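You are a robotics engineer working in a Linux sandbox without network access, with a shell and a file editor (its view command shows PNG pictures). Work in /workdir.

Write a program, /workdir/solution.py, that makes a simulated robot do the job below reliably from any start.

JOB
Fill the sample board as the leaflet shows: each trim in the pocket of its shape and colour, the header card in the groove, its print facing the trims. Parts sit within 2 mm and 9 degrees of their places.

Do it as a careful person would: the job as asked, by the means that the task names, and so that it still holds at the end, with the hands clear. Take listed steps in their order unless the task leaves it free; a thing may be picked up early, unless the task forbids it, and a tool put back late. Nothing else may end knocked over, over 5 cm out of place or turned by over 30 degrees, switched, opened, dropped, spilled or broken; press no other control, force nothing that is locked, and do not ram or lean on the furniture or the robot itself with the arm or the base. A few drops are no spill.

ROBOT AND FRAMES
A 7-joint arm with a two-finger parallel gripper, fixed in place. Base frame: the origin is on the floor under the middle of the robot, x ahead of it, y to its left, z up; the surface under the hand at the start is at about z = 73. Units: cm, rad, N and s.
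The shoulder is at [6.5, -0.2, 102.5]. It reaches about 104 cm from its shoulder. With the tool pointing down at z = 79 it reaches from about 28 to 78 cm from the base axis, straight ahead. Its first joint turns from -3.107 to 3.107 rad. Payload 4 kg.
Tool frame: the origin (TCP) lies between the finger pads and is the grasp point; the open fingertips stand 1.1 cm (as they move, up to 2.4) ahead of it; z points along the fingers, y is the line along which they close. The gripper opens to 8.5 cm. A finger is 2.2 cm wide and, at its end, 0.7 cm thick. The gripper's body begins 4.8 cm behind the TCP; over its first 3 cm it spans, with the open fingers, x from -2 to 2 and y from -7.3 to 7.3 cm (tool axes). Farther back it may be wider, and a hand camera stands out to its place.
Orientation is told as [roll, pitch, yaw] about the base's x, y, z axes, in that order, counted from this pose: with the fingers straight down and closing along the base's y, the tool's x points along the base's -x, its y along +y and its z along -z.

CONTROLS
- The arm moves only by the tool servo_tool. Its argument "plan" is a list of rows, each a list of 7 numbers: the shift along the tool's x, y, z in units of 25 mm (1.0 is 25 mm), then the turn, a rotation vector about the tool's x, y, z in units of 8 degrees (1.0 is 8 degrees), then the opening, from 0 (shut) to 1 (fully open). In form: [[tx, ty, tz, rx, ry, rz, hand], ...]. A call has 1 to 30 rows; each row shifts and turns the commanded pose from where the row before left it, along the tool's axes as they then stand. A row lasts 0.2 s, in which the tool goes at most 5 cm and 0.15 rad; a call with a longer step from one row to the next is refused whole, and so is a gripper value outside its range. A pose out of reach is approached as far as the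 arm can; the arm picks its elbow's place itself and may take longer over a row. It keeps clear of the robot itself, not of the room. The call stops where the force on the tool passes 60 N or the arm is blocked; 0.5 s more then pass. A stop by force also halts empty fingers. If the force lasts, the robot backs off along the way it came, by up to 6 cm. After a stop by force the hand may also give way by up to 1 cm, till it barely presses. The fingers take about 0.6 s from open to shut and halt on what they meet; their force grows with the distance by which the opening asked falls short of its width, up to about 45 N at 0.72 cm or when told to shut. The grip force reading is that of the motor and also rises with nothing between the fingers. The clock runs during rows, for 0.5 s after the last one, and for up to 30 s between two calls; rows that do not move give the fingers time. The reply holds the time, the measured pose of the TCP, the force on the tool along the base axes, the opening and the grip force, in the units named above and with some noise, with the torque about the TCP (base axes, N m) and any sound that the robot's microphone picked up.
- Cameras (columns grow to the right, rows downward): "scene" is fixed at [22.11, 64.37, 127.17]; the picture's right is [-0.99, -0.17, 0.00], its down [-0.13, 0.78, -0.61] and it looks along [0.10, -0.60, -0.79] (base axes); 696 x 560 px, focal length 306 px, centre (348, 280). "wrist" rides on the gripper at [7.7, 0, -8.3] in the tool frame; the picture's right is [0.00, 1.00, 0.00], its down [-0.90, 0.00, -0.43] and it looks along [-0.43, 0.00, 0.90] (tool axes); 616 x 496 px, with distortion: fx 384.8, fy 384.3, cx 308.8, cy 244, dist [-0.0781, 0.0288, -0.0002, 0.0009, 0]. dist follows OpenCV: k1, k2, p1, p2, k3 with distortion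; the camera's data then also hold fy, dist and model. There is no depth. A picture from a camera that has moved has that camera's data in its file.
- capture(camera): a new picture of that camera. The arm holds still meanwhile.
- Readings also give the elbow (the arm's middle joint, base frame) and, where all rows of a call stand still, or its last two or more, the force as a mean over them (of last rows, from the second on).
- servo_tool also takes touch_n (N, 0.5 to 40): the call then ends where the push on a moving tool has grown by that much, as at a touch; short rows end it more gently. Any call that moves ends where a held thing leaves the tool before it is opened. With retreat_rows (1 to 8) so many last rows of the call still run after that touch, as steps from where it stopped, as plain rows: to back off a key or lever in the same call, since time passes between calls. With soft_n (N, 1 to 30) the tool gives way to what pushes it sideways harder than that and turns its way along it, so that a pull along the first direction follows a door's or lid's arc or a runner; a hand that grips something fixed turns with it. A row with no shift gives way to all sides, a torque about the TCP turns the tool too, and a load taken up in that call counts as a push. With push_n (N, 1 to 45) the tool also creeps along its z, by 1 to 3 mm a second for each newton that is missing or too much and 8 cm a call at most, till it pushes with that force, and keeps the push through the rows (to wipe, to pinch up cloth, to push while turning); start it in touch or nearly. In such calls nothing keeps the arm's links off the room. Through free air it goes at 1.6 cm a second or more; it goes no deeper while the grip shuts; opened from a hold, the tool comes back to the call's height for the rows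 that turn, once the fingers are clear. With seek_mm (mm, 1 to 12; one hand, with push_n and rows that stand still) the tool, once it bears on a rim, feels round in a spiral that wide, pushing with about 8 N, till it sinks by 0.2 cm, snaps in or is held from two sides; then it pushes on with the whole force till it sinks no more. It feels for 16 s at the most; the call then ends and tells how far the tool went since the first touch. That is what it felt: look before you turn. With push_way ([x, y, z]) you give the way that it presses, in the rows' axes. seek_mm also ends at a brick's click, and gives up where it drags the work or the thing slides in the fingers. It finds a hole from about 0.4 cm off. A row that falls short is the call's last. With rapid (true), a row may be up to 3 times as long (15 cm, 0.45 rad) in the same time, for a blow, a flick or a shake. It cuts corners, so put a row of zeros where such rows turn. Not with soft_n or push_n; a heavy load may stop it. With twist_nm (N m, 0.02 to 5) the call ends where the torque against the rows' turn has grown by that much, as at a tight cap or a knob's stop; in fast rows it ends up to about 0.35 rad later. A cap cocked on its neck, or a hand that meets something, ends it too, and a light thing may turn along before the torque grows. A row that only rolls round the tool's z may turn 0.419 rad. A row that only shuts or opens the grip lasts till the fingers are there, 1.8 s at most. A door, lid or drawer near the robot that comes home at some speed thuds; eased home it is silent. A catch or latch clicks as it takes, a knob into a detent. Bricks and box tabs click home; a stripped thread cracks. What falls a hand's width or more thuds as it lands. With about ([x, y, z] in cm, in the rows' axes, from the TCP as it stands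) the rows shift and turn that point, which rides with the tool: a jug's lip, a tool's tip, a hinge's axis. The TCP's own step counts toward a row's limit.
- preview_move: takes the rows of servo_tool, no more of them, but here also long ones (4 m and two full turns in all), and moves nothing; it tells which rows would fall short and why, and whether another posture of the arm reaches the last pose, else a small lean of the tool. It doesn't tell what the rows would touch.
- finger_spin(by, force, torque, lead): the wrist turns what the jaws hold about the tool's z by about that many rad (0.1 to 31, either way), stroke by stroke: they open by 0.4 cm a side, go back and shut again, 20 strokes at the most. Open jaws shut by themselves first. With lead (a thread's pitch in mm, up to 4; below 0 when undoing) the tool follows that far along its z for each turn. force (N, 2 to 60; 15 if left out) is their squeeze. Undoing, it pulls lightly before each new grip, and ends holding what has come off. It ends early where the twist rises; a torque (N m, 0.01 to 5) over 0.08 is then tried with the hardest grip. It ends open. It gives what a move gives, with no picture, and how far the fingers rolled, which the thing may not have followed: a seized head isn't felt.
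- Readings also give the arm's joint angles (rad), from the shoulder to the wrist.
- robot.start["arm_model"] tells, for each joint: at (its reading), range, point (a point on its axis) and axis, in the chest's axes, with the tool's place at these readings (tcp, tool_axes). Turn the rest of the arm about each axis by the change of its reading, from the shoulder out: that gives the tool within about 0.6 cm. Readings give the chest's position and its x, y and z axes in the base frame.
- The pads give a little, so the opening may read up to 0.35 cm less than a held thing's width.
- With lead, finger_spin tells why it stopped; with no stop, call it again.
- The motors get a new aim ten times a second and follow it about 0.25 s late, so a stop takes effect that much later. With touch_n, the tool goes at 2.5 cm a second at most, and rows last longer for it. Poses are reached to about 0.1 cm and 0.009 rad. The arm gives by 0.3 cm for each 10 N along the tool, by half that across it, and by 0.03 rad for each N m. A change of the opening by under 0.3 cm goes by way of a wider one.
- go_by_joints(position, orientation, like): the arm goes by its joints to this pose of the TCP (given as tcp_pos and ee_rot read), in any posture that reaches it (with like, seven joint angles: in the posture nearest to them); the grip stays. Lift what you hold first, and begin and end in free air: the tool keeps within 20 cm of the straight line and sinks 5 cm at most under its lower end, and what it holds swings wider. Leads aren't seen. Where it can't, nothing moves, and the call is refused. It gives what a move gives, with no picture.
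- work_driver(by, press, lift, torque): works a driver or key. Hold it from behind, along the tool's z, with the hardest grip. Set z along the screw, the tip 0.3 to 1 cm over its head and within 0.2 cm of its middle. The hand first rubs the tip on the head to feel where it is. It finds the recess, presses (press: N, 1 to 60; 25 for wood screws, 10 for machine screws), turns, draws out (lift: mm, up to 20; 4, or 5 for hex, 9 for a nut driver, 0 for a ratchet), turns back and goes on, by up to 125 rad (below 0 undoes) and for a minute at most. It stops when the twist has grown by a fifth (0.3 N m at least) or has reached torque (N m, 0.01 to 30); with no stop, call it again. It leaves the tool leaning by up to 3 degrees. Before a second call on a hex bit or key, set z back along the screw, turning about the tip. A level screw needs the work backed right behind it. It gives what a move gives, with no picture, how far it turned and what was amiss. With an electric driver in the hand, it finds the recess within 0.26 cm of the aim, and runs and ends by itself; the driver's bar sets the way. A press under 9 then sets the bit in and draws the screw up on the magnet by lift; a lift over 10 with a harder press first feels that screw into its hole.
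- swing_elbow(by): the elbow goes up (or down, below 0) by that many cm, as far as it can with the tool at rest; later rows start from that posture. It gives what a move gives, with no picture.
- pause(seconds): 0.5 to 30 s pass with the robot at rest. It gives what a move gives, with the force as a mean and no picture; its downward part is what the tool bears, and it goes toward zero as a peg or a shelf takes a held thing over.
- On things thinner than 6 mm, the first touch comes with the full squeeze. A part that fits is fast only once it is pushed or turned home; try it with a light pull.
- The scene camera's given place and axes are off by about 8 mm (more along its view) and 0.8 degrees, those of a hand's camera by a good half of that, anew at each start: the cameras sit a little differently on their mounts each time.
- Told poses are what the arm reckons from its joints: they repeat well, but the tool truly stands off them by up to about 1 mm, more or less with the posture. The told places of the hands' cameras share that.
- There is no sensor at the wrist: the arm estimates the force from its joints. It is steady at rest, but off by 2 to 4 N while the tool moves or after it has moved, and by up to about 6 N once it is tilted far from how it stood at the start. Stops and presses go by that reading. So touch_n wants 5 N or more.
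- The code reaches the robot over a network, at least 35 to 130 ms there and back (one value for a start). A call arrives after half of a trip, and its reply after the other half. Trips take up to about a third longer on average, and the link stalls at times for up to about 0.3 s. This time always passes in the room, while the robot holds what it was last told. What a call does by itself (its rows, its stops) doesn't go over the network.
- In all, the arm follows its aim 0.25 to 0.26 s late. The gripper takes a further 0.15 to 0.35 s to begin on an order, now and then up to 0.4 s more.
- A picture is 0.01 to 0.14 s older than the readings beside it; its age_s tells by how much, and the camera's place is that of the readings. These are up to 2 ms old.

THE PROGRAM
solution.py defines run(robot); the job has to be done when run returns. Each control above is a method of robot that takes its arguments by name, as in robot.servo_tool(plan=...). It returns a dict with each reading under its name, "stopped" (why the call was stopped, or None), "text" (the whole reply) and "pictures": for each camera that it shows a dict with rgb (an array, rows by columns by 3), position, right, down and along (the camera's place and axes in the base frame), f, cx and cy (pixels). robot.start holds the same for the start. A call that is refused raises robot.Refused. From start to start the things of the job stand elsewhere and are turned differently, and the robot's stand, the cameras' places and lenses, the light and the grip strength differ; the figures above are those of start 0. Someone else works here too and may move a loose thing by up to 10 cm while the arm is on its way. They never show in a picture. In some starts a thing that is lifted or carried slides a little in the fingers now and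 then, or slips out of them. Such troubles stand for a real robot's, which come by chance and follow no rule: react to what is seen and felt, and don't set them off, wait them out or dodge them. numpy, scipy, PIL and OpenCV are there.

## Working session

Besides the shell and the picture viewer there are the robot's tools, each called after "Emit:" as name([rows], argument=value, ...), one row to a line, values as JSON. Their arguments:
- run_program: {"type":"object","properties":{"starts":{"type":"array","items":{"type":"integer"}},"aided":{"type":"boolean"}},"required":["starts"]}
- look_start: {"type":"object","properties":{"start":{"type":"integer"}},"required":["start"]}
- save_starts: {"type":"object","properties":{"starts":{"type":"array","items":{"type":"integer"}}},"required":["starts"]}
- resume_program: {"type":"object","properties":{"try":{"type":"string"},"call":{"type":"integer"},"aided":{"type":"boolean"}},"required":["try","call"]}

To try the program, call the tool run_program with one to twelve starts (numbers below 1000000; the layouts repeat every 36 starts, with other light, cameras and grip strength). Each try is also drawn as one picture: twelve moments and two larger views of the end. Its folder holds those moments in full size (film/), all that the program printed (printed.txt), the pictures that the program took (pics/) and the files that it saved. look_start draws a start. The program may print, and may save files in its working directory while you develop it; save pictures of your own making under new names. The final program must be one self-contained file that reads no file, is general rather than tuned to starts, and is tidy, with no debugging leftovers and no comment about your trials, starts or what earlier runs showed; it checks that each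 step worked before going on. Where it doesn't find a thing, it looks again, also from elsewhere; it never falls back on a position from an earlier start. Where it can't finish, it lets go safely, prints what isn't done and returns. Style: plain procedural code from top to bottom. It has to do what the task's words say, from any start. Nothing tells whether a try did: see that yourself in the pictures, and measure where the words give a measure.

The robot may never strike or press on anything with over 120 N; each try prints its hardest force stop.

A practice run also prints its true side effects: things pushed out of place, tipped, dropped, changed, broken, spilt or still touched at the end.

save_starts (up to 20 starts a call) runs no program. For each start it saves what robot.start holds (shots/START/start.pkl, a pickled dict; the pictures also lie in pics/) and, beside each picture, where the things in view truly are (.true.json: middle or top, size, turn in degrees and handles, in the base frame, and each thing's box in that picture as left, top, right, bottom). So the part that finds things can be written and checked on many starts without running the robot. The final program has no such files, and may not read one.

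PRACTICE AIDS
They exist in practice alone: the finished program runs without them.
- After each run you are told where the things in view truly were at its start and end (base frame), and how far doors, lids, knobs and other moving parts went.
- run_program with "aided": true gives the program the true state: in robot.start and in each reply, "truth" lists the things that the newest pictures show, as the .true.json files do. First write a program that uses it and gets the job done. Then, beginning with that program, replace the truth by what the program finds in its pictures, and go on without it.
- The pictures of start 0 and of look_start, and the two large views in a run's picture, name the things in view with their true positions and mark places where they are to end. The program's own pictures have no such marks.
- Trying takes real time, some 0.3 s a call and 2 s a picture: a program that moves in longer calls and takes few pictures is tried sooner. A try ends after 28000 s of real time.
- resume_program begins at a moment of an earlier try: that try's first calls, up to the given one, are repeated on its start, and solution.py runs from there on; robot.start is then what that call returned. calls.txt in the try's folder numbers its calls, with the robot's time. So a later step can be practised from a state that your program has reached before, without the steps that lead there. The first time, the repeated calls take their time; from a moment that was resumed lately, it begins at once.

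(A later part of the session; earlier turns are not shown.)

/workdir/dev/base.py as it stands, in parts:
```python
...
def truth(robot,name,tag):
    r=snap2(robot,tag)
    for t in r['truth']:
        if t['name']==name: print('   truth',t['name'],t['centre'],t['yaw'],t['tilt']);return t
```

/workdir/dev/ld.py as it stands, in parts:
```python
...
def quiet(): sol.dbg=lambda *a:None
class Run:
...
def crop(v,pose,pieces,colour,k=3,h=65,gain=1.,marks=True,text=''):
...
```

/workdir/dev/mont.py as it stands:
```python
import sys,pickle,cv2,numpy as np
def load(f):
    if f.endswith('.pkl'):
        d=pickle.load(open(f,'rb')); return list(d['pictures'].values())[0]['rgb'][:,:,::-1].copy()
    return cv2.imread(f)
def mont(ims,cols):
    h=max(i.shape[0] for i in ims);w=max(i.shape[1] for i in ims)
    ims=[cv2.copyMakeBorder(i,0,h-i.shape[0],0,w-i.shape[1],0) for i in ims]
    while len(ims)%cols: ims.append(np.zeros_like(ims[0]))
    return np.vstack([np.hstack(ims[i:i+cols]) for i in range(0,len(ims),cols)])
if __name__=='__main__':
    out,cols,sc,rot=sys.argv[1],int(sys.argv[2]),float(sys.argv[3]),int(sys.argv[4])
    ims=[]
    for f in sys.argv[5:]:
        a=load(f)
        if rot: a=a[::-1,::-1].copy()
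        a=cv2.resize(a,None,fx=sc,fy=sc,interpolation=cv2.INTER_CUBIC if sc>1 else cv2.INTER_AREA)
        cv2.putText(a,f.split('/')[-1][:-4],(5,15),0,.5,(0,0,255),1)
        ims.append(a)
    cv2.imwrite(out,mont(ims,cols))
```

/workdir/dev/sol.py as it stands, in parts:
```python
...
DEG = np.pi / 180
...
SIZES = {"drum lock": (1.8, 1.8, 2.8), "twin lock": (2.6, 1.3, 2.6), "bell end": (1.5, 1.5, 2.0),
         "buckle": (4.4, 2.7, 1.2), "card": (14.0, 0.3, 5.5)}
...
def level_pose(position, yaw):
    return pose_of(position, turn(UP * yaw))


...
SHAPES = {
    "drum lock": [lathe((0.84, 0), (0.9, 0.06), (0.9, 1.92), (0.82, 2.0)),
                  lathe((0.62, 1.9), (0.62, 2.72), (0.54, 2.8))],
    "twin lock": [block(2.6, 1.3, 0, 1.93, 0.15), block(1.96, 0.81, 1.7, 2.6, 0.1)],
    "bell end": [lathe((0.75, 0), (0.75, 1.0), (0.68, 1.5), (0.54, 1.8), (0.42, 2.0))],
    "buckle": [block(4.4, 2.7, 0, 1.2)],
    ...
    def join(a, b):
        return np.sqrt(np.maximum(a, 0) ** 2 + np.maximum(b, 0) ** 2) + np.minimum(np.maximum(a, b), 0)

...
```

```bash
cd /workdir/runs/009_start3 && wc dbg.txt && grep -v -e ' spot ' -e ' held ' -e ' board ' -e 'STOP.*touch' dbg.txt | cut -c1-150 | head -150
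```

```text
  445  6098 32808 dbg.txt
c3 p1 find 0.806 [47.4 -3.4 74.8]
c17 p6 STOP stopped in row 18: the force on the tool changed by as much  1.291 0.002 [0.9, 2.3, 1.3] 0.000 [0.152, 0.684, 0.365, 1.981, -0.447, 0.555,
c17 p6 face -0.092 [0.9, 2.3, 1.3]
c34 p14 calib [ 7.106  0.457 -7.929] [47.251 -4.02  74.708] 0.276
c34 p14 card [61.571 -3.867 73.708] 0.624 {'left tray': array([-20.6 ,   2.09]), 'right tray': array([22.678,  2.223]), 'label box': array([-37.464,  
c34 p14 PLAN red drum lock 66.100 [18.294 -6.324 -1.4  ] 1.000 (True 1.667 1.800 0.000)
c36 p15 see 0.847 [-0.041 -0.034] 0.000 err [-0.04 -0.04 -0.09] tilt 0
c39 p16 see 0.851 [ 0.035 -0.003] 0.000 err [-0.01 -0.04 -0.09] tilt 0
c40 p16 closed 1.790 [-0.4, -1.4, 0.9]
c45 p17   sunk [ 0.04   0.061 -0.03 ] [-1.4, -0.1, 3.0]
c46 p18   low err [-0.03  0.05 -0.12] tilt 0
c49 p19 seat? red drum lock 0.927 [-0.042  0.063] 0.000
c49 p19 PLAN yellow drum lock 92.200 [-23.987 -15.893  -1.827] 1.000 (True 1.094 1.800 0.000)
c51 p20 see 1.000 [-0.002 -0.056] 0.000 err [ 0.05 -0.03 -0.09] tilt 0
c54 p21 see 0.879 [0.002 0.048] 0.000 err [ 0.05  0.01 -0.09] tilt 0
c55 p21 closed 1.790 [0.2, -0.4, 0.5]
c60 p22   sunk [ 0.015  0.027 -0.025] [-0.8, 0.7, 3.1]
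c61 p23   low err [ 0.02  0.01 -0.11] tilt 0
c64 p24 seat? yellow drum lock 0.954 [-0.079  0.028] 0.000
c64 p24 PLAN green drum lock 113.800 [  1.237 -17.39   -1.802] 1.000 (True 1.794 1.800 -10.000)
c66 p25 see 0.000 [0. 0.] 0.000 err [-4.79 -5.91 -0.09] tilt 0
c66 p25 PLAN green drum lock 117.700 [ -4.613 -12.641  -1.802] 1.000 (True 1.501 1.800 0.000)
c68 p26 see 0.667 [-0.008  0.052] 0.000 err [-0.02 -0.03 -0.09] tilt 0
c71 p27 see 0.452 [-0.018  0.014] 0.000 err [-0.04 -0.01 -0.09] tilt 0
c72 p27 closed 1.790 [0.0, 0.9, 0.8]
c77 p28   sunk [ 0.08  -0.022 -0.019] [1.2, -0.4, 3.0]
c78 p29   low err [-0.03 -0.06 -0.11] tilt 0
c81 p30 seat? green drum lock 0.561 [0.009 0.062] 0.000
c81 p30 PLAN blue drum lock 137.500 [23.192 -9.076 -1.389] 1.000 (True 1.666 1.800 0.000)
c83 p31 see 1.000 [-0.017 -0.001] 0.000 err [ 0.02 -0.02 -0.09] tilt 0
c86 p32 see 0.974 [0.052 0.027] 0.000 err [ 0.07  0.   -0.09] tilt 0
c87 p32 closed 1.770 [-0.3, 0.2, 1.2]
c92 p33   sunk [-0.008  0.026 -0.03 ] [-0.3, -0.3, 3.0]
c93 p34   low err [ 0.01  0.   -0.11] tilt 0
c96 p35 seat? blue drum lock 0.827 [-0.047 -0.013] 0.000
c96 p35 PLAN red twin lock 158.700 [-17.844 -19.15   -1.771] 1.000 (True 1.689 2.600 10.000)
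c98 p36 see 1.000 [ 0.015 -0.052] 0.090 err [ 0.02  0.02 -0.09] tilt 0
c101 p37 see 1.000 [-0.013  0.   ] 0.044 err [ 0.    0.02 -0.09] tilt 0
c102 p37 closed 2.600 [-0.5, 1.0, 0.8]
c107 p38   sunk [ 0.031  0.02  -0.06 ] [-0.1, -0.2, 1.3]
c108 p39   low err [-0.05  0.01 -0.12] tilt 0
c111 p40 seat? red twin lock 0.842 [-0.041  0.036] 0.756
c111 p40 PLAN yellow twin lock 182.400 [-30.724  18.167  -1.842] 1.000 (True 1.191 2.600 0.000)
c113 p41 see 1.000 [-0.048 -0.055] 0.931 err [ 0.01  0.02 -0.09] tilt 0
c116 p42 see 0.986 [-0.015  0.002] 0.467 err [-0.    0.02 -0.09] tilt 0
c117 p42 closed 2.600 [0.6, 1.2, 1.2]
c122 p43   sunk [0.012 0.043 0.042] [-0.2, -1.0, 3.4]
c123 p44   low err [ 0.02  0.02 -0.06] tilt 0
c126 p45 seat? yellow twin lock 1.000 [-0.045  0.019] 0.136
c126 p45 PLAN green twin lock 208.500 [-29.337   5.35   -1.826] 1.000 (True 16.192 2.600 10.000)
c128 p46 see 0.546 [-0.048 -0.086] 0.740 err [ 0.02  0.02 -0.09] tilt 0
c131 p47 see 0.000 [0. 0.] 0.000 err [ 0.02  0.02 -0.09] tilt 0
c140 p51 seat? green twin lock 0.000 [0. 0.] 0.000
c140 p51 seat? green twin lock 0.000 [0. 0.] 0.000
c140 p51 seat? green twin lock 0.000 [0. 0.] 0.000
c140 p51 inspect 0.550 0.596 [0. 0. 1.] [-0.048  0.298  0.953] err [ 0.    0.01 -0.09] tilt 0 err [-0.01  0.17 -0.17] tilt 0
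c140 p51 PLAN green twin lock 235.600 [-29.246   5.282  -1.826] 1.000 (True 3.733 2.600 10.000)
c142 p52 see 0.546 [0.014 0.005] 0.068 err [ 0.01  0.02 -0.09] tilt 0
c145 p53 see 0.000 [0. 0.] 0.000 err [ 0.01  0.02 -0.09] tilt 0
c154 p57 seat? green twin lock 0.000 [0. 0.] 0.000
c154 p57 seat? green twin lock 0.000 [0. 0.] 0.000
c154 p57 seat? green twin lock 0.000 [0. 0.] 0.000
c154 p57 inspect 0.545 0.602 [0. 0. 1.] [ 0.    -0.308  0.951] err [ 0.01  0.02 -0.09] tilt 0 err [ 0.01  0.2  -0.17] tilt 0
c154 p57 PLAN green twin lock 263.700 [-29.255   5.289  -1.826] 1.000 (True 3.843 2.600 10.000)
c156 p58 see 0.551 [-0.02   0.004] 0.150 err [-0.01  0.03 -0.09] tilt 0
c159 p59 see 0.132 [ 0.012 -0.005] 1.200 err [-0.    0.02 -0.09] tilt 0
c168 p63 seat? green twin lock 0.000 [0. 0.] 0.000
c168 p63 seat? green twin lock 0.000 [0. 0.] 0.000
c168 p63 seat? green twin lock 0.000 [0. 0.] 0.000
c168 p63 inspect 0.569 0.611 [0. 0. 1.] [ 0.057 -0.289  0.956] err [ 0.    0.04 -0.09] tilt 0 err [-0.01  0.19 -0.23] tilt 0
c168 p63 PLAN green twin lock 291.800 [-29.27    5.286  -1.826] 1.000 (True 3.813 2.600 10.000)
c170 p64 see 0.546 [ 0.016 -0.009] 0.009 err [ 0.02  0.03 -0.09] tilt 0
c173 p65 see 0.000 [0. 0.] 0.000 err [ 0.02  0.03 -0.09] tilt 0
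c182 p69 seat? green twin lock 0.000 [0. 0.] 0.000
c182 p69 seat? green twin lock 0.000 [0. 0.] 0.000
c182 p69 seat? green twin lock 0.000 [0. 0.] 0.000
c182 p69 inspect 0.524 0.656 [0. 0. 1.] [ 0.043 -0.276  0.96 ] err [ 0.02  0.02 -0.09] tilt 0 err [ 0.01  0.17 -0.14] tilt 0
c182 p69 PLAN green twin lock 320.000 [-29.762   5.25   -1.819] 0.960 (False 5.223 2.600 55.000)
c184 p70 see 1.000 [ 0.007 -0.001] 1.463 err [ 0.01  0.17 -0.14] tilt 0
c187 p71 see 0.754 [-0.017  0.029] 0.770 err [-0.    0.2  -0.14] tilt 0
c188 p71 closed 2.600 [-0.3, 0.9, 2.1]
c190 p71 STOP stopped in row 17: the force on the tool changed by as much  0.463 0.005 [0.8, 1.7, 4.8] 2.600 [-0.237, 1.084, -0.401, 1.372, -0.281, 1.
c190 p71 put down [ 0.08  -0.047 -0.056] [0.8, 1.7, 4.8]
c198 p74 seat? green twin lock 0.000 [0. 0.] 0.000
c198 p74 seat? green twin lock 0.000 [0. 0.] 0.000
c198 p74 seat? green twin lock 0.000 [0. 0.] 0.000
c198 p74 inspect 0.965 0.950 [0. 0. 1.] [-0.006 -0.005  1.   ] err [ 0.   -0.03 -0.09] tilt 0 err [ 0.   -0.02 -0.1 ] tilt 0
c198 p74 PLAN green twin lock 355.700 [-20.112   6.417  -1.426] 1.000 (True 1.079 2.600 0.000)
c200 p75 see 1.000 [ 0.013 -0.03 ] 0.451 err [ 0.01 -0.06 -0.09] tilt 0
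c203 p76 see 0.926 [0.017 0.032] 0.238 err [ 0.03 -0.02 -0.09] tilt 0
c204 p76 closed 2.600 [1.4, 0.4, 0.8]
c209 p77   sunk [-0.003  0.01   0.022] [-1.5, 0.7, 0.8]
c210 p78   low err [ 0.04 -0.02 -0.09] tilt 0
c213 p79 seat? green twin lock 0.624 [-0.006 -0.02 ] 0.042
c213 p79 PLAN blue twin lock 377.700 [ 22.178 -17.82   -1.783] 1.000 (True 1.040 2.600 0.000)
c215 p80 see 1.000 [ 0.027 -0.037] 0.624 err [-0.01 -0.03 -0.09] tilt 0
c218 p81 see 0.966 [0.005 0.046] 0.102 err [-0.    0.01 -0.09] tilt 0
c219 p81 closed 2.600 [-2.0, 0.2, 0.3]
c224 p82   sunk [-0.037 -0.011 -0.045] [0.0, 0.3, 0.5]
c225 p83   low err [-0.03 -0.04 -0.12] tilt 0
c228 p84 seat? blue twin lock 0.872 [ 0.006 -0.022] 0.376
c228 p84 PLAN red bell end 401.600 [24.84  18.491 -1.796] 1.000 (True 1.466 1.500 0.000)
c230 p85 see 0.771 [0.014 0.123] 0.000 err [-0.01  0.04 -0.09] tilt 0
c233 p86 see 0.634 [ 0.008 -0.023] 0.000 err [-0.    0.01 -0.09] tilt 0
c234 p86 closed 1.350 [-0.9, 1.3, 0.9]
c239 p87 STOP stopped in row 11: the force on the tool changed by as much  0.093 0.004 [-1.3, -0.7, 2.6] 1.350 [0.349, 0.649, 0.342, 2.042, -0.417, 0.
c239 p87   sunk [ 0.016  0.027 -0.012] [-1.3, -0.7, 2.6]
c240 p88   low err [ 0.04  0.02 -0.08] tilt 0
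c243 p89 seat? red bell end 0.881 [-0.062 -0.038] 0.000
c243 p89 PLAN yellow bell end 425.900 [-22.448  -2.793  -1.453] 1.000 (True 1.355 1.500 0.000)
c245 p90 see 1.000 [-0.099 -0.047] 0.000 err [-0.04 -0.01 -0.09] tilt 0
c248 p91 see 0.968 [0.058 0.026] 0.000 err [ 0.01  0.02 -0.09] tilt 0
c249 p91 closed 1.400 [-0.4, -0.4, 0.9]
c254 p92   sunk [ 0.01  -0.03  -0.049] [-0.4, -0.4, 1.7]
c255 p93   low err [-0.07 -0.04 -0.13] tilt 0
c258 p94 seat? yellow bell end 0.881 [-0.017  0.006] 0.000
c258 p94 PLAN green bell end 447.300 [-26.886  19.009  -1.799] 1.000 (True 1.355 1.500 0.000)
c260 p95 see 0.371 [-0.24  -0.038] 0.000 err [-0.18  0.02 -0.09] tilt 0
c268 p99 seat? green bell end 0.000 [0. 0.] 0.000
c268 p99 seat? green bell end 0.000 [0. 0.] 0.000
c268 p99 seat? green bell end 0.000 [0. 0.] 0.000
c268 p99 inspect 0.748 0.901 [0. 0. 1.] [0.005 0.032 0.999] err [ 0.02  0.04 -0.09] tilt 0 err [0.   0.05 0.07] tilt 0
c268 p99 PLAN green bell end 468.400 [-26.898  18.969  -1.637] 0.999 (True 1.635 1.500 0.000)
c270 p100 see 0.648 [0.048 0.062] 0.000 err [0.05 0.11 0.07] tilt 0
c273 p101 see 0.319 [-0.008  0.077] 0.000 err [0.04 0.19 0.07] tilt 0
c282 p105 seat? green bell end 0.000 [0. 0.] 0.000
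c282 p105 seat? green bell end 0.000 [0. 0.] 0.000
c282 p105 seat? green bell end 0.000 [0. 0.] 0.000
c282 p105 inspect 0.698 0.856 [0. 0. 1.] [0.037 0.029 0.999] err [ 0.04  0.03 -0.09] tilt 0 err [0.02 0.04 0.06] tilt 0
c282 p105 PLAN green bell end 498.700 [-26.885  19.013  -1.648] 0.999 (True 1.710 1.500 10.000)
c284 p106 see 0.627 [ 0.03  -0.008] 0.000 err [0.05 0.03 0.06] tilt 0
c287 p107 see 0.409 [0.022 0.001] 0.000 err [0.07 0.03 0.06] tilt 0
c288 p107 closed 1.330 [-0.5, 1.8, 2.3]
c293 p108 STOP stopped in row 5: the force on the tool changed by as much a 0.606 0.002 [-1.6, 1.4, 1.0] 1.330 [0.129, 0.611, 0.44, 2.159, -0.77, 0.39
c293 p108   sunk [0.015 0.001 0.506] [-1.6, 1.4, 1.0]
c294 p108   rubbed [ 0.055 -0.009  0.446] [2.2, 1.3, 3.6]
c296 p108 STOP stopped in row 8: the force on the tool changed by as much a 0.277 0.002 [-0.5, 0.3, 2.0] 1.330 [0.117, 0.618, 0.424, 2.159, -0.778, 0.
c296 p108   sunk again [ 0.105 -0.009  0.156] [-0.5, 0.3, 2.0]
c297 p109   low err [ 0.2  -0.04  0.08] tilt 2
c300 p110 seat? green bell end 0.667 [-0.023 -0.145] 0.000
c300 p110 PLAN blue bell end 531.900 [ 27.346 -13.689  -1.8  ] 1.000 (True 1.364 1.500 0.000)
c302 p111 see 0.676 [-0.129  0.122] 0.000 err [-0.16  0.05 -0.09] tilt 0
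c305 p112 see 0.426 [-0.13  0.12] 0.000 err [-0.29  0.17 -0.09] tilt 0
c306 p112 closed 1.400 [0.0, 1.4, 2.3]
c311 p113 STOP stopped in row 9: the force on the tool changed by as much a 0.513 0.005 [-0.8, -0.4, 2.0] 1.350 [0.129, 0.721, 0.634, 1.988, -0.702, 0
c311 p113   sunk [ 0.029 -0.005  0.412] [-0.8, -0.4, 2.0]
c312 p113   rubbed [ 0.009 -0.005  0.412] [-0.8, 0.0, 4.7]
c314 p113 STOP stopped in row 5: the force on the tool changed by as much a 0.493 0.005 [0.4, 0.3, 1.8] 1.350 [0.127, 0.719, 0.632, 1.99, -0.7, 0.654,
c314 p113   sunk again [-0.031 -0.015  0.392] [0.4, 0.3, 1.8]
c315 p114   low err [-0.3   0.06 -0.09] tilt 0
```

```bash
cd /workdir/runs/009_start3 && grep -v -e ' spot ' -e ' board ' -e 'STOP.*changed by' -e 'seat?.*0.000 .0. 0.. 0.000' dbg.txt | awk '!/ held / || /TAKEN/' | cut -c1-130 | sed -n '/^c315/,$p'
```

```text
c315 p114   low err [-0.3   0.06 -0.09] tilt 0
c317 p115 held 0 4 0.389 0.016 0.000 err [-0.35  0.04 -0.06] tilt 0 TAKEN
c320 p115   sunk [0.004 0.002 0.416] [-0.1, 0.4, 2.1]
c321 p115   rubbed [ 0.024 -0.008  0.406] [0.4, -0.2, 4.8]
c323 p115   sunk again [ 0.034 -0.008  0.406] [1.4, 0.4, 2.5]
c324 p116   low err [-0.37  0.05 -0.07] tilt 0
c326 p117 held 0 4 0.333 0.015 0.000 err [-0.39  0.04 -0.07] tilt 0 TAKEN
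c326 p117 held 0.200 20 0.611 0.112 -18.638 err [-0.18 -0.02 -0.12] tilt 0 TAKEN
c329 p117   sunk [ 0.014 -0.02   0.247] [-0.7, 0.4, 0.7]
c331 p117   rubbed [-0.076  0.03   0.177] [-2.7, 2.8, 3.9]
c333 p117   sunk again [-0.066  0.02   0.187] [-0.9, 1.6, 0.4]
c334 p118   low err [-0.06  0.09 -0.18] tilt 19
c336 p119 held 0 4 0.543 -0.086 0.000 err [-0.03  0.01  0.05] tilt 19 TAKEN
c339 p119   sunk [-0.01   0.001  0.446] [-0.6, 0.4, 0.2]
c340 p119   rubbed [-0.01  -0.039  0.396] [-2.2, 0.4, 4.4]
c342 p119   sunk again [-0.02  -0.029  0.396] [-1.7, 0.5, 2.2]
c343 p120   low err [ 0.03 -0.02  0.02] tilt 19
c345 p121 held 0 4 0.657 -0.005 0.000 err [0.   0.01 0.11] tilt 19 TAKEN
c348 p121   sunk [0.006 0.017 0.465] [-0.3, -1.7, 2.7]
c350 p121   rubbed [-0.044  0.007  0.415] [-3.4, 1.9, 5.3]
c352 p121   sunk again [ 0.006 -0.033  0.455] [-1.5, 0.9, 2.0]
c353 p122   low err [-0.04  0.05  0.07] tilt 19
c356 p122 put down [0.009 0.021 0.25 ] [0.0, -1.5, 0.6]
c364 p125 inspect 0.850 0.957 [0. 0. 1.] [-0.007 -0.011  1.   ] err [-0.02 -0.07 -0.09] tilt 0 err [-0.   -0.06  0.05] tilt 0
c364 p125 PLAN blue bell end 653.500 [22.537  6.75  -1.411] 1.000 (True 1.352 1.500 0.000)
c366 p126 see 1.000 [-0.028  0.034] 0.000 err [-0.05 -0.03 -0.09] tilt 0
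c369 p127 see 1.000 [ 0.015 -0.02 ] 0.000 err [-0.03 -0.05 -0.09] tilt 0
c370 p127 closed 1.400 [0.3, 0.6, 2.8]
c375 p128   sunk [ 0.01  -0.011  0.021] [-0.9, 0.5, 3.5]
c376 p129   low err [ 0.02  0.04 -0.08] tilt 0
c379 p130 seat? blue bell end 0.642 [-0.018 -0.083] 0.000
c379 p130 PLAN red buckle 676.400 [  7.728 -15.122  -1.795] 1.000 (True 1.751 4.400 -10.000)
c381 p131 see 0.984 [-0.099 -0.023] 0.119 err [-0.    0.   -0.09] tilt 0
c384 p132 see 0.987 [0.017 0.   ] 0.122 err [ 0.01  0.   -0.09] tilt 0
c385 p132 closed 4.390 [-0.1, 2.4, 2.2]
c387 p133 held 0 4 0.451 -0.137 0.000 err [ 0.14 -0.02  0.11] tilt 1 TAKEN
c390 p133   sunk [ 0.007 -0.011  0.134] [-0.4, 0.1, 2.2]
c391 p134   low err [ 0.16 -0.03  0.1 ] tilt 1
c394 p135 seat? red buckle 0.963 [-0.001  0.041] 0.048
c394 p135 PLAN yellow buckle 697.200 [ -8.844 -17.149  -1.854] 1.000 (True 3.063 2.700 -10.000)
c396 p136 see 0.994 [-0.047 -0.142] 0.054 err [ 0.05 -0.01 -0.09] tilt 0
c399 p137 see 0.981 [-0.04   0.003] 0.118 err [ 0.01 -0.   -0.09] tilt 0
c400 p137 closed 2.680 [0.1, 0.5, 2.1]
c402 p138 held 0 4 0.509 -0.140 0.000 err [0.04 0.07 0.15] tilt 1 TAKEN
c405 p138   sunk [0.022 0.089 0.492] [-0.8, -0.5, 0.5]
c406 p138   rubbed [ 0.072 -0.111  0.522] [-0.3, -0.2, 4.2]
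c408 p138   sunk again [ 0.062 -0.041  0.432] [-1.0, 0.5, 2.2]
c409 p139   low err [0.08 0.19 0.14] tilt 6
c411 p140 held 0 4 0.656 0.064 0.000 err [0.03 0.08 0.06] tilt 6 TAKEN
c414 p140   sunk [0.014 0.013 0.402] [-0.4, -0.8, 1.8]
c415 p140   rubbed [-0.006 -0.037  0.402] [-0.2, 0.0, 4.3]
c417 p140   sunk again [-0.026 -0.047  0.412] [-0.4, -0.3, 1.6]
c418 p141   low err [0.08 0.13 0.11] tilt 6
c420 p142 held 0 4 0.752 0.017 0.000 err [0.09 0.04 0.08] tilt 6 TAKEN
c423 p142   sunk [ 0.025 -0.006  0.393] [-0.5, 0.3, 1.1]
c425 p142   rubbed [-0.045 -0.036  0.393] [0.3, -0.4, 3.5]
c427 p142   sunk again [-0.035 -0.026  0.403] [0.3, -0.5, 0.6]
c428 p143   low err [0.01 0.05 0.12] tilt 6
c430 p144 held 0 4 0.685 -0.004 0.000 err [0.08 0.02 0.05] tilt 6 TAKEN
c433 p144   sunk [0.011 0.035 0.373] [-0.3, 0.8, 0.5]
c434 p144   rubbed [ 0.011 -0.025  0.363] [-0.1, 0.0, 2.7]
c436 p144   sunk again [ 0.001 -0.015  0.373] [0.0, 0.6, 0.6]
c437 p145   low err [0.03 0.04 0.1 ] tilt 6
c439 p146 held 0 4 0.698 -0.023 0.000 err [0.01 0.14 0.11] tilt 6 TAKEN
c442 p146   sunk [ 0.024 -0.001  0.759] [-0.5, 0.7, 1.2]
c444 p146   rubbed [ 0.024 -0.071  0.729] [0.0, 1.1, 4.2]
c446 p146   sunk again [-0.036 -0.091  0.749] [-1.1, 0.3, 1.5]
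c447 p147   low err [ 1.09 -0.03  0.37] tilt 16
c478 p162 PLAN green buckle 854.100 [-33.422  -9.723  -1.811] 1.000 (True 1.048 4.400 0.000)
c480 p163 see 0.962 [-0.033 -0.045] 0.006 err [-0.03  0.04 -0.09] tilt 0
c483 p164 see 0.952 [0.007 0.001] 0.173 err [-0.02  0.04 -0.09] tilt 0
c484 p164 closed 4.390 [0.5, 0.9, 1.9]
c486 p165 held 0 4 0.423 -0.137 0.000 err [ 0.18 -0.02  0.23] tilt 0 TAKEN
c489 p165   sunk [ 0.079 -0.027  0.361] [1.5, 0.5, 2.8]
c490 p165   rubbed [0.029 0.013 0.351] [4.8, 0.7, 5.3]
c492 p165   sunk again [-0.021  0.033  0.331] [3.1, 0.2, 3.6]
c493 p166   low err [ 0.19 -0.02  0.24] tilt 0
c495 p167 held 0 4 0.397 -0.047 0.000 err [ 0.2  -0.03  0.41] tilt 0 TAKEN
c497 p167   sunk [-0.086  0.044  0.786] [0.4, 0.5, 1.8]
c498 p167   rubbed [ 0.084 -0.036  0.726] [2.0, 1.8, 4.2]
c500 p167   sunk again [ 0.154 -0.046  0.376] [3.3, 0.8, 3.8]
c501 p168   low err [ 0.24 -0.07  0.32] tilt 0
c503 p169 held 0 4 0.401 0.022 0.000 err [0.21 0.   0.39] tilt 0 TAKEN
c503 p169 held 0.200 20 0.735 -0.156 11.921 err [0.27 0.   0.38] tilt 0 TAKEN
c506 p169   sunk [0.044 0.011 0.631] [-0.8, 1.7, 2.8]
c508 p169   rubbed [-0.046 -0.039  0.621] [0.8, 1.1, 7.4]
c510 p169   sunk again [-0.046 -0.039  0.631] [0.6, 1.5, 2.2]
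c511 p170   low err [ 0.28 -0.06  0.33] tilt 12
c513 p171 held 0 4 0.688 0.232 0.000 err [ 0.11 -0.01  0.08] tilt 12 TAKEN
c516 p171   sunk [ 0.007 -0.033  0.366] [-1.1, 0.9, 2.6]
c517 p171   rubbed [-0.003  0.017  0.346] [-0.4, 1.5, 7.2]
c519 p171   sunk again [-0.013  0.017  0.356] [0.3, 1.5, 2.5]
c520 p172   low err [ 0.13 -0.05 -0.01] tilt 12
c522 p173 held 0 4 0.760 -0.024 0.000 err [ 0.16 -0.05  0.12] tilt 12 TAKEN
c525 p173   sunk [ 0.028 -0.001  0.43 ] [0.7, 0.1, 2.9]
c527 p173   rubbed [-0.022 -0.041  0.4  ] [0.4, 0.6, 4.0]
c529 p173   sunk again [ 0.058 -0.041  0.4  ] [0.6, 1.2, 1.6]
c530 p174   low err [0.11 0.01 0.13] tilt 12
c533 p174 put down [ 0.012 -0.045  0.407] [-2.3, 0.0, 2.9]
c541 p177 inspect 0.795 0.824 [0. 0. 1.] [ 0.017 -0.011  1.   ] err [ 0.01 -0.04 -0.09] tilt 0 err [ 0.02 -0.07  0.03] tilt 0
c541 p177 PLAN green buckle 974.500 [23.194 -5.421 -1.423] 1.000 (True 1.028 4.400 0.000)
c543 p178 see 0.989 [-0.028  0.035] 0.655 err [-0.02 -0.01 -0.09] tilt 0
c546 p179 see 0.904 [0.019 0.038] 0.255 err [ 0.    0.03 -0.09] tilt 0
c547 p179 closed 4.390 [-0.7, -0.1, 0.9]
c549 p180 held 0 4 0.941 -0.019 0.000 err [ 0.06  0.03 -0.15] tilt 0 TAKEN
c552 p180   sunk [ 0.009 -0.018  0.25 ] [-0.9, -0.9, 2.3]
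c553 p180   rubbed [0.019 0.022 0.23 ] [-0.7, -0.7, 4.8]
c555 p180   sunk again [0.019 0.012 0.25 ] [-1.3, -0.5, 1.9]
c556 p181   low err [-0.03 -0.02 -0.14] tilt 0
c558 p182 held 0 4 0.484 -0.057 0.000 err [ 0.08 -0.    0.08] tilt 0 TAKEN
```

```bash
cd /workdir/dev && cat > t5.py <<'E'
from ld import *
R=Run('009_start3');ims=[]
for p,n in ((27,'green drum lock'),(46,'green twin lock'),(47,'green twin lock'),(49,'green twin lock'),(50,'green twin lock'),(95,'green bell end'),(101,'green bell end'),(107,'green bell end'),(110,'green bell end'),(111,'blue bell end'),(112,'blue bell end'),(113,'blue bell end')):
    job,v=R(p);q=job.P[n];t=v.truth[n]
    pose=level_pose(np.array(t['centre'])-[0,0,SIZES[q.kind][2]/2+.09],t['turn']*DEG if 'turn' in t else 0)
    ims.append(crop(v,pose,SHAPES[q.kind],q.colour,k=2,h=65,text=f'{p}'))
print(t)
cv2.imwrite('../v/a.png',mont(ims,4))
E
python t5.py
```

```text
{'name': 'blue bell end', 'centre': [45.4, -12.2, 77.1], 'size': [1.5, 1.5, 2.0], 'yaw': 51.0, 'tilt': 1, 'foot_top_z': [76.0, 78.1]}
```

```bash
cd /workdir/dev && sed -i "s/t\['turn'\]\*DEG if 'turn' in t else 0/t['yaw']*DEG/; s/k=2,h=65/k=2.5,h=65/" t5.py && python t5.py >/dev/null
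```

```text
(no output)
```

View /workdir/v/a.png

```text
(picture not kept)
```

```bash
cd /workdir/runs/009_start7 && grep -v -e ' spot ' -e ' board ' -e 'STOP.*changed by' -e 'seat?.*0.000 .0. 0.. 0.000' -e ' closed ' -e ' rubbed ' dbg.txt | awk '!/ held / || /TAKEN/' | sed 's/  */ /g' | cut -c1-100 | head -190; ls /workdir/runs/008_start3
```

```text
c2 p1 find 0.846 [46.2 27.4 74.8]
c16 p6 face -0.052 [-1.2, -0.5, 0.9]
c33 p14 calib [ 7.669 0.324 -7.445] [46.834 27.037 74.748] 0.191
c33 p14 card [58.822 38.645 73.748] 0.513 {'left tray': array([-20.54, 2.09]), 'right tray': array([
c33 p14 PLAN red drum lock 66.800 [11.338 19.227 -1.8 ] 1.000 (True 1.529 1.800 0.000)
c34 p14 STOP None 13.327 0.036 [-0.3, -1.4, 0.7] 3.070 [0.496, 1.218, 0.798, 0.044, -0.784, 1.883, -
c38 p15 see 0.000 [0. 0.] 0.000 err [-0.46 3.82 -0.05] tilt 0
c38 p15 PLAN red drum lock 92.000 [14.338 16.859 -1.8 ] 1.000 (True 3.055 1.800 20.000)
c40 p16 see 0.924 [-0.019 0.049] 0.000 err [-0.03 0.08 -0.05] tilt 0
c43 p17 see 0.653 [ 0.021 -0.007] 0.000 err [-0.01 0.07 -0.05] tilt 0
c46 p18 held 0 4 0.609 -0.003 0.000 err [-0.03 0.01 -0.03] tilt 0 TAKEN
c49 p18 sunk [-0.058 -0.013 -0.017] [-0.6, 0.0, 0.9]
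c50 p19 low err [-0.04 0.03 -0.04] tilt 0
c53 p20 seat? red drum lock 0.862 [-0.051 -0.09 ] 0.000
c53 p20 PLAN yellow drum lock 117.900 [-16.592 17.135 -1.818] 1.000 (True 1.461 1.800 10.000)
c55 p21 see 0.976 [-0.059 -0.019] 0.000 err [-0.05 0.01 -0.05] tilt 0
c58 p22 see 0.687 [-0.006 0.019] 0.000 err [-0.06 0.02 -0.05] tilt 0
c61 p23 held 0 4 0.741 -0.037 0.000 err [ 0.02 0.03 -0.01] tilt 0 TAKEN
c64 p23 sunk [-0.007 -0.007 -0.005] [-0.9, -0.5, 0.6]
c65 p24 low err [ 0.05 -0. -0.05] tilt 0
c68 p25 seat? yellow drum lock 0.787 [-0.001 -0.001] 0.000
c68 p25 PLAN green drum lock 139.700 [29.195 11.747 -1.8 ] 1.000 (True 1.660 1.800 10.000)
c70 p26 see 0.889 [-0.043 0.013] 0.000 err [ 0.03 0.05 -0.05] tilt 0
c73 p27 see 0.509 [ 0.025 -0.002] 0.000 err [ 0.05 0.05 -0.05] tilt 0
c76 p28 held 0 4 0.472 0.002 0.000 err [ 0.03 0.02 -0.09] tilt 0 TAKEN
c79 p28 sunk [ 0.038 0.037 -0.005] [-1.6, -0.8, 1.7]
c80 p29 low err [ 0. 0.02 -0.05] tilt 0
c83 p30 seat? green drum lock 0.585 [0.001 0.036] 0.000
c83 p30 PLAN blue drum lock 165.000 [21.322 8.388 -1.416] 1.000 (True 1.064 1.800 0.000)
c85 p31 see 1.000 [-0.022 0.016] 0.000 err [ 0.01 0.03 -0.05] tilt 0
c88 p32 see 0.930 [-0. -0.009] 0.000 err [ 0.01 0.02 -0.05] tilt 0
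c91 p33 held 0 4 0.569 -0.011 0.000 err [-0.01 0.05 -0.08] tilt 0 TAKEN
c94 p33 sunk [ 0.027 0.009 -0.013] [-0.5, -0.6, 1.3]
c95 p34 low err [ 0.01 -0.03 -0.06] tilt 0
c98 p35 seat? blue drum lock 0.811 [-0.014 0.041] 0.000
c98 p35 PLAN red twin lock 186.600 [-31.846 -12.019 -1.777] 1.000 (True 0.954 2.600 0.000)
c100 p36 see 1.000 [-0.027 -0.028] 0.013 err [-0.03 0.02 -0.05] tilt 0
c103 p37 see 0.994 [0.006 0.053] 0.339 err [-0.03 0.07 -0.05] tilt 0
c106 p38 held 0 4 0.825 0.028 0.000 err [-0.01 0.03 -0.01] tilt 0 TAKEN
c109 p38 sunk [ 0.017 -0.043 0.019] [-0.6, 0.5, 1.1]
c110 p39 low err [ 0.06 0.01 -0.04] tilt 0
c113 p40 seat? red twin lock 0.991 [0.004 0.02 ] 0.250
c113 p40 PLAN yellow twin lock 209.000 [ -7.984 -15.145 -1.799] 1.000 (True 1.022 2.600 0.000)
c115 p41 see 1.000 [-0.023 0.046] 0.057 err [ 0.05 0.04 -0.05] tilt 0
c118 p42 see 0.961 [-0.001 0.017] 0.282 err [ 0.05 0.05 -0.05] tilt 0
c121 p43 held 0 4 0.762 0.011 0.000 err [-0.01 -0.02 -0.05] tilt 0 TAKEN
c124 p43 sunk [-0.002 0.013 -0.002] [0.2, -0.1, 0.3]
c125 p44 low err [ 0.06 0.04 -0.03] tilt 0
c128 p45 seat? yellow twin lock 0.956 [-0.035 0.01 ] 0.107
c128 p45 PLAN green twin lock 231.300 [ -1.289 -14.294 -1.818] 1.000 (True 1.089 2.600 0.000)
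c130 p46 see 1.000 [-0.012 0.019] 0.074 err [-0.03 0. -0.05] tilt 0
c133 p47 see 0.818 [-0.024 0.021] 0.058 err [-0.06 0.02 -0.05] tilt 0
c136 p48 held 0 4 0.812 0.026 0.000 err [ 0.02 -0.02 -0.1 ] tilt 0 TAKEN
c139 p48 sunk [0.05 0.049 0.018] [-1.6, 0.4, 2.8]
c140 p49 low err [ 0.05 0.05 -0.03] tilt 0
c143 p50 seat? green twin lock 0.655 [0.005 0.04 ] 0.436
c143 p50 PLAN blue twin lock 254.500 [27.638 22.296 -1.815] 1.000 (True 4.483 1.300 40.000)
c145 p51 see 1.000 [0.042 0.01 ] 0.390 err [ 0.08 0.02 -0.05] tilt 0
c148 p52 see 1.000 [-0.013 -0.028] 0.328 err [ 0.06 -0.01 -0.05] tilt 0
c151 p53 held 0 4 1.000 -0.016 0.000 err [-0. 0.05 -0.04] tilt 0 TAKEN
c154 p53 sunk [-0.004 -0.04 0.016] [-0.2, 1.1, 0.9]
c155 p54 low err [ 0.04 0.01 -0.04] tilt 0
c158 p55 seat? blue twin lock 1.000 [ 0.045 -0.035] 0.363
c158 p55 PLAN red bell end 278.400 [28.843 -9.055 -1.809] 1.000 (True 3.135 1.500 20.000)
c161 p56 see 0.857 [-0.112 0.086] 0.000 err [-0.01 0.03 -0.05] tilt 0
c164 p57 see 0.602 [0.031 0.014] 0.000 err [ 0.02 0.04 -0.05] tilt 0
c167 p58 held 0 4 0.500 -0.044 0.000 err [-0.05 0.09 -0.05] tilt 0 TAKEN
c170 p58 sunk [ 0.021 -0.022 -0. ] [-0.7, 0.4, 1.8]
c171 p59 low err [-0. 0.02 -0.05] tilt 0
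c174 p60 seat? red bell end 0.919 [-0.026 0.001] 0.000
c174 p60 PLAN yellow bell end 306.300 [ 9.218 -15.154 -1.824] 1.000 (True 1.384 1.500 0.000)
c176 p61 see 0.944 [-0.071 0.014] 0.000 err [-0.02 -0.03 -0.05] tilt 0
c179 p62 see 0.856 [-0.05 0.014] 0.000 err [-0.07 -0.01 -0.05] tilt 0
c185 p63 sunk [-0.034 0.002 -0.061] [-1.1, 0.0, 0.3]
c186 p64 low err [-0.04 -0.05 -0.08] tilt 0
c189 p65 seat? yellow bell end 0.942 [0.019 0.024] 0.000
c189 p65 PLAN green bell end 327.700 [-32.063 18.791 -1.816] 1.000 (True 1.377 1.500 0.000)
c191 p66 see 0.644 [-0.176 -0.265] 0.000 err [-0.2 -0.16 -0.05] tilt 0
c194 p67 see 0.278 [-0.157 -0.063] 0.000 err [-0.36 -0.23 -0.05] tilt 0
c203 p71 inspect 0.627 0.763 [0. 0. 1.] [ 0.02 -0.03 0.999] err [-0.01 -0.01 -0.05] tilt 0 err [0. 0
c203 p71 PLAN green bell end 352.000 [-31.942 18.744 -1.552] 0.999 (True 1.631 1.500 0.000)
c205 p72 see 0.671 [-0.135 -0.054] 0.000 err [-0.13 -0.05 0.21] tilt 0
c208 p73 see 0.133 [-0.125 -0.049] 0.000 err [-0.26 -0.1 0.21] tilt 0
c217 p77 inspect 0.641 0.897 [0. 0. 1.] [-0.021 0.001 1. ] err [-0.04 0.02 -0.05] tilt 0 err [-0.02 
c217 p77 PLAN green bell end 377.200 [-32.019 18.723 -1.509] 1.000 (True 1.448 1.500 0.000)
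c219 p78 see 0.653 [-0.079 -0.054] 0.000 err [-0.1 -0.03 0.26] tilt 0
c222 p79 see 0.268 [-0.103 -0.123] 0.000 err [-0.2 -0.15 0.26] tilt 0
c231 p83 inspect 0.680 0.994 [0. 0. 1.] [-0.036 -0.008 0.999] err [-0.03 -0.01 -0.05] tilt 0 err [-0
c231 p83 PLAN green bell end 402.000 [-31.985 18.695 -1.518] 0.999 (True 1.554 1.500 0.000)
c233 p84 see 0.625 [-0.035 -0.03 ] 0.000 err [-0.04 -0.03 0.25] tilt 0
c236 p85 see 0.177 [-0.083 -0.144] 0.000 err [-0.12 -0.17 0.25] tilt 0
c245 p89 inspect 0.654 0.910 [0. 0. 1.] [-0.036 -0.011 0.999] err [-0.04 0. -0.05] tilt 0 err [-0.04
c245 p89 PLAN green bell end 427.600 [-32.014 18.683 -1.531] 0.999 (True 1.558 1.500 0.000)
c247 p90 see 0.569 [ 0.01 -0.04] 0.000 err [-0.03 -0.02 0.23] tilt 0
c250 p91 see 0.167 [-0.056 -0.152] 0.000 err [-0.08 -0.18 0.23] tilt 0
c259 p95 inspect 0.675 0.808 [0. 0. 1.] [-0.045 -0.05 0.998] err [-0.02 -0. -0.05] tilt 0 err [-0.01
c259 p95 PLAN green bell end 452.700 [-31.994 18.657 -1.536] 0.998 (True 1.843 1.500 0.000)
c261 p96 see 0.606 [0.014 0.019] 0.000 err [-0. 0.02 0.23] tilt 0
c264 p97 see 0.189 [-0.174 -0.036] 0.000 err [-0.17 -0.02 0.23] tilt 0
c273 p101 inspect 0.675 0.916 [0. 0. 1.] [-0.018 0.002 1. ] err [-0.03 -0.02 -0.05] tilt 0 err [-0.0
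c273 p101 PLAN green bell end 478.200 [-31.989 18.697 -1.563] 1.000 (True 1.413 1.500 0.000)
c275 p102 see 0.556 [-0.04 -0.043] 0.000 err [-0.06 -0.05 0.2 ] tilt 0
c278 p103 see 0.216 [-0.103 -0.163] 0.000 err [-0.16 -0.22 0.2 ] tilt 0
c287 p107 inspect 0.673 0.761 [0. 0. 1.] [ 0.012 -0.05 0.999] err [-0.04 -0.01 -0.05] tilt 0 err [-0
c287 p107 PLAN green bell end 503.100 [-31.994 18.694 -1.816] 1.000 (True 1.377 1.500 0.000)
c289 p108 see 0.667 [-0.188 -0.166] 0.000 err [-0.23 -0.18 -0.05] tilt 0
c292 p109 see 0.247 [-0.128 -0.089] 0.000 err [-0.36 -0.27 -0.05] tilt 0
c301 p113 inspect 0.660 0.948 [0. 0. 1.] [-0.036 -0.039 0.999] err [-0.03 -0.01 -0.05] tilt 0 err [-
c301 p113 PLAN green bell end 528.100 [-32.005 18.664 -1.519] 0.999 (True 1.703 1.500 0.000)
c303 p114 see 0.592 [0.038 0.042] 0.000 err [0.02 0.03 0.24] tilt 0
c306 p115 see 0.167 [-0.206 -0.026] 0.000 err [-0.19 0.01 0.24] tilt 0
c307 p115 PLAN blue bell end 537.900 [12.25 15.423 -1.816] 1.000 (True 1.463 1.500 0.000)
c309 p116 see 0.616 [-0.033 -0.159] 0.000 err [-0.06 -0.14 -0.05] tilt 0
c312 p117 see 0.510 [0.02 0.144] 0.000 err [-0.04 0. -0.05] tilt 0
c315 p118 held 0 4 0.474 -0.032 0.000 err [ 0.05 0.01 -0.05] tilt 0 TAKEN
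c318 p118 sunk [ 0.01 0.008 -0. ] [-0.9, 0.0, 0.7]
c319 p119 low err [ 0.06 -0.01 -0.06] tilt 0
c322 p120 seat? blue bell end 0.710 [ 0.019 -0.137] 0.000
c322 p120 PLAN red buckle 561.600 [20.217 -6.174 -1.385] 1.000 (True 2.570 2.700 0.000)
c324 p121 see 1.000 [-0.016 0.002] 0.247 err [ 0.04 -0.03 -0.05] tilt 0
c327 p122 see 0.941 [-0.002 -0.016] 0.035 err [ 0.03 -0.05 -0.05] tilt 0
c330 p123 held 0 4 0.946 -0.002 0.000 err [ 0.02 -0. -0.05] tilt 0 TAKEN
c333 p123 sunk [-0.027 0.044 0.024] [-1.0, -0.4, 3.5]
c334 p124 low err [ 0.03 0.06 -0.03] tilt 0
c337 p125 seat? red buckle 0.989 [-0.053 0.013] 0.022
c337 p125 PLAN yellow buckle 584.000 [-18.51 5.059 -1.417] 1.000 (True 2.559 2.700 0.000)
c339 p126 see 0.978 [-0.026 -0.036] 0.322 err [-0.04 0.05 -0.05] tilt 0
c342 p127 see 0.955 [ 0.026 -0. ] 0.295 err [-0.01 0.05 -0.05] tilt 0
c345 p128 held 0 4 0.918 0.056 0.000 err [-0.04 0.06 0.01] tilt 0 TAKEN
c348 p128 sunk [-0.034 0.04 -0.007] [-2.1, -0.9, 1.0]
c349 p129 low err [-0.06 0.05 -0.06] tilt 0
c352 p130 seat? yellow buckle 0.989 [0.033 0.026] 0.099
c352 p130 PLAN green buckle 609.000 [-24.392 -15.002 -1.802] 1.000 (True 1.460 2.700 0.000)
c354 p131 see 0.983 [-0.013 -0.028] 0.094 err [-0.05 -0. -0.05] tilt 0
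c357 p132 see 0.973 [0.008 0.032] 0.132 err [-0.04 0.03 -0.05] tilt 0
c360 p133 held 0 4 0.933 -0.008 0.000 err [ 0.02 0.06 -0.04] tilt 0 TAKEN
c363 p133 sunk [0.027 0.036 0.017] [0.0, 0.3, 0.1]
c364 p134 low err [ 0.05 -0.01 -0.03] tilt 0
c367 p135 seat? green buckle 0.983 [-0.027 0.033] 0.373
c367 p135 PLAN blue buckle 634.200 [ 18.679 -15.93 -1.819] 1.000 (True 2.472 2.700 0.000)
c369 p136 see 0.978 [-0.021 0.003] 0.187 err [-0.03 -0.04 -0.05] tilt 0
c372 p137 see 0.986 [0.042 0.026] 0.121 err [ 0.02 -0.02 -0.05] tilt 0
c375 p138 held 0 4 0.983 0.008 0.000 err [ 0.01 0.05 -0.05] tilt 0 TAKEN
c378 p138 sunk [0.044 0.012 0.033] [-0.7, 0.1, 1.1]
c379 p139 low err [ 0.05 -0.02 -0.05] tilt 0
c382 p140 seat? blue buckle 0.989 [0.023 0.047] 0.152
c385 p141 find card 0.982 [ 0.02 0.025 -0.017] err [ 0.01 -0.03 -0.02] tilt 0
c388 p142 top edge ([-0.114 -0.008 0.026] 0.919 err [-0.06 0.06 0.01] tilt 0)
c388 p142 end [ 6.886 -0.12 5.499] err [-0.05 0.07 -0.02] tilt 0
c391 p143 top edge ([-0.021 0.017 0.034] 0.029 err [-0. 0.06 -0.01] tilt 0)
c391 p143 end [6.981 0.022 5.5 ] err [-0.02 0.05 -0.05] tilt 0
c395 p144 top edge ([-0.004 0.007 0.035] 0.171 err [-0. 0.02 0.07] tilt 1)
c395 p144 end [6.997 0.029 5.5 ] err [-0.01 0.01 0.04] tilt 1
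c398 p144 sunk [0.028 0.009 0.117] [-1.9, 0.1, 4.0]
c402 p145 find card 0.852 [ 0.144 -0.039 -0.042] err [ 0.03 -0.28 0.09] tilt 0
c402 p145 seat? header card 0.866 [ 0.053 -0.039] 0.274
c404 p146 seat? red drum lock 1.000 [-0.022 -0.066] 0.000
c404 p146 seat? yellow drum lock 0.979 [ 0.009 -0.033] 0.000
c404 p146 seat? green drum lock 0.830 [-0.054 0.013] 0.000
c404 p146 seat? blue drum lock 0.959 [-0.014 0.021] 0.000
c404 p146 seat? red twin lock 1.000 [ 0.032 -0.032] 0.515
c404 p146 seat? yellow twin lock 0.956 [ 0.008 -0.051] 0.599
c404 p146 seat? green twin lock 0.524 [-0.246 0. ] 0.714
c404 p146 seat? blue twin lock 1.000 [ 0.057 -0.072] 0.595
c404 p146 seat? red bell end 1.000 [-0.007 0.034] 0.000
c404 p146 seat? yellow bell end 1.000 [0.001 0.043] 0.000
c404 p146 seat? blue bell end 0.805 [ 0.004 -0.001] 0.000
c404 p146 seat? red buckle 0.989 [0.015 0.027] 0.021
c404 p146 seat? yellow buckle 1.000 [0.014 0.047] 0.108
c404 p146 seat? green buckle 0.791 [-0.131 0.035] 0.200
c404 p146 seat? blue buckle 0.984 [0.015 0.046] 0.198
c407 p147 seat? green twin lock 1.000 [-0.018 0.004] 0.103
c421 p154 inspect 0.680 0.819 [0. 0. 1.] [-0.031 0.026 0.999] err [-0.01 0.02 -0.05] tilt 0 err [-0.
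c421 p154 PLAN green bell end 746.100 [-32.1 18.658 -1.579] 0.999 (True 1.694 1.500 0.000)
c423 p155 see 0.452 [-0.028 -0.016] 0.000 err [-0.04 0. 0.2 ] tilt 0
c426 p156 see 0.327 [-0.182 0.074] 0.000 err [-0.22 0.08 0.2 ] tilt 0
c435 p160 inspect 0.688 0.948 [0. 0. 1.] [-0.042 0.007 0.999] err [-0.02 -0.01 -0.05] tilt 0 err [-0
c435 p160 PLAN green bell end 771.800 [-32.07 18.618 -1.571] 0.999 (True 1.619 1.500 0.000)
c437 p161 see 0.597 [ 0.019 -0.005] 0.000 err [ 0.01 -0. 0.2 ] tilt 0
c440 p162 see 0.188 [-0.178 0.066] 0.000 err [-0.17 0.07 0.2 ] tilt 0
c449 p166 inspect 0.686 0.871 [0. 0. 1.] [-0.037 -0.021 0.999] err [-0.02 -0. -0.05] tilt 0 err [-0.
c449 p166 PLAN green bell end 796.500 [-32.069 18.608 -1.555] 0.999 (True 1.609 1.500 0.000)
c451 p167 see 0.708 [-0.023 -0.003] 0.000 err [-0.04 -0.01 0.22] tilt 0
c454 p168 see 0.167 [-0.266 0.026] 0.000 err [-0.31 0.02 0.22] tilt 0
c463 p172 inspect 0.675 0.923 [0. 0. 1.] [-0.036 0.025 0.999] err [-0.03 -0. -0.05] tilt 0 err [-0.0
c463 p172 PLAN green bell end 821.200 [-32.084 18.621 -1.548] 0.999 (True 1.681 1.500 0.000)
c465 p173 see 0.667 [0.059 0.001] 0.000 err [0.04 0. 0.23] tilt 0
c468 p174 see 0.302 [ 0.184 -0.004] 0.000 err [ 0.23 -0. 0.23] tilt 0
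c477 p178 inspect 0.641 0.936 [0. 0. 1.] [-0.026 -0.003 1. ] err [-0.04 -0.02 -0.05] tilt 0 err [-0.
c477 p178 PLAN green bell end 845.500 [-32.057 18.622 -1.527] 1.000 (True 1.511 1.500 0.000)
calls.txt
film
film.png
log.pkl
pics
printed.txt
solution.py
```

```bash
cd /workdir/dev && cat > mk_ds.py <<'E'
# dataset of close views with truth: (tag, run, p, name, job, view)
from ld import *
import re
quiet()
out=[]
for d in sys.argv[2:]:
    R=Run(d);cur=None;cnt={};n_see=0
    for l in R.lines:
        w=l.split()
        if len(w)<3: continue
        p=int(w[1][1:])
        if w[2]=='PLAN':
            cur=' '.join(w[3:5] if w[4]=='buckle' else w[3:6]);n_see=0;n_held=0
        tag=None
        if w[2]=='see': tag=('hover','low')[min(n_see,1)];n_see+=1
        if w[2]=='held' and (not out or out[-1][1:3]!=(d,p)): tag='held' if n_held==0 else 'held2';n_held+=1
        if w[2]=='seat?' and cur and cur in l and last_low==p-1: tag='seat'
        if w[2]=='low': last_low=p
        elif w[2]=='find' and w[3]!='card': last_low=-5
        if tag:
            cnt[tag,cur]=cnt.get((tag,cur),0)+1
            if cnt[tag,cur]>(4 if tag=='held2' else 2): continue
            job,v=R(p)
            if cur not in v.truth: continue
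            del job.robot; del v.raw; v.rgb=v.rgb.astype(np.float16)
            out.append((tag,d,p,cur,job,v))
pickle.dump(out,open(sys.argv[1],'wb'))
import collections;print(collections.Counter((o[0],o[1]) for o in out))
E
python mk_ds.py ds9.pkl 009_start3 009_start7; grep -c . ../runs/007_start3/dbg.txt; grep -m3 -e ' held' ../runs/007_start3/dbg.txt; nproc; free -g | head -2
```

```text
Counter({('hover', '009_start3'): 20, ('low', '009_start3'): 19, ('hover', '009_start7'): 18, ('held', '009_start3'): 17, ('low', '009_start7'): 17, ('held', '009_start7'): 15, ('seat', '009_start7'): 15, ('seat', '009_start3'): 13, ('held2', '009_start3'): 12})
3530
c122 p53 held 0.440 [-0.071 -0.02  -0.   ] err [ 0.04  0.18 -0.2 ] tilt 1
c174 p75 held 0.631 [-0.028 -0.019  0.   ] err [ 0.03  0.08 -0.25] tilt 0
c179 p77 held 0.533 [0.007 0.004 0.001] err [0.3  0.22 0.2 ] tilt 5
2
               total        used        free      shared  buff/cache   available
Mem:               3           0           2           0           0           3
```

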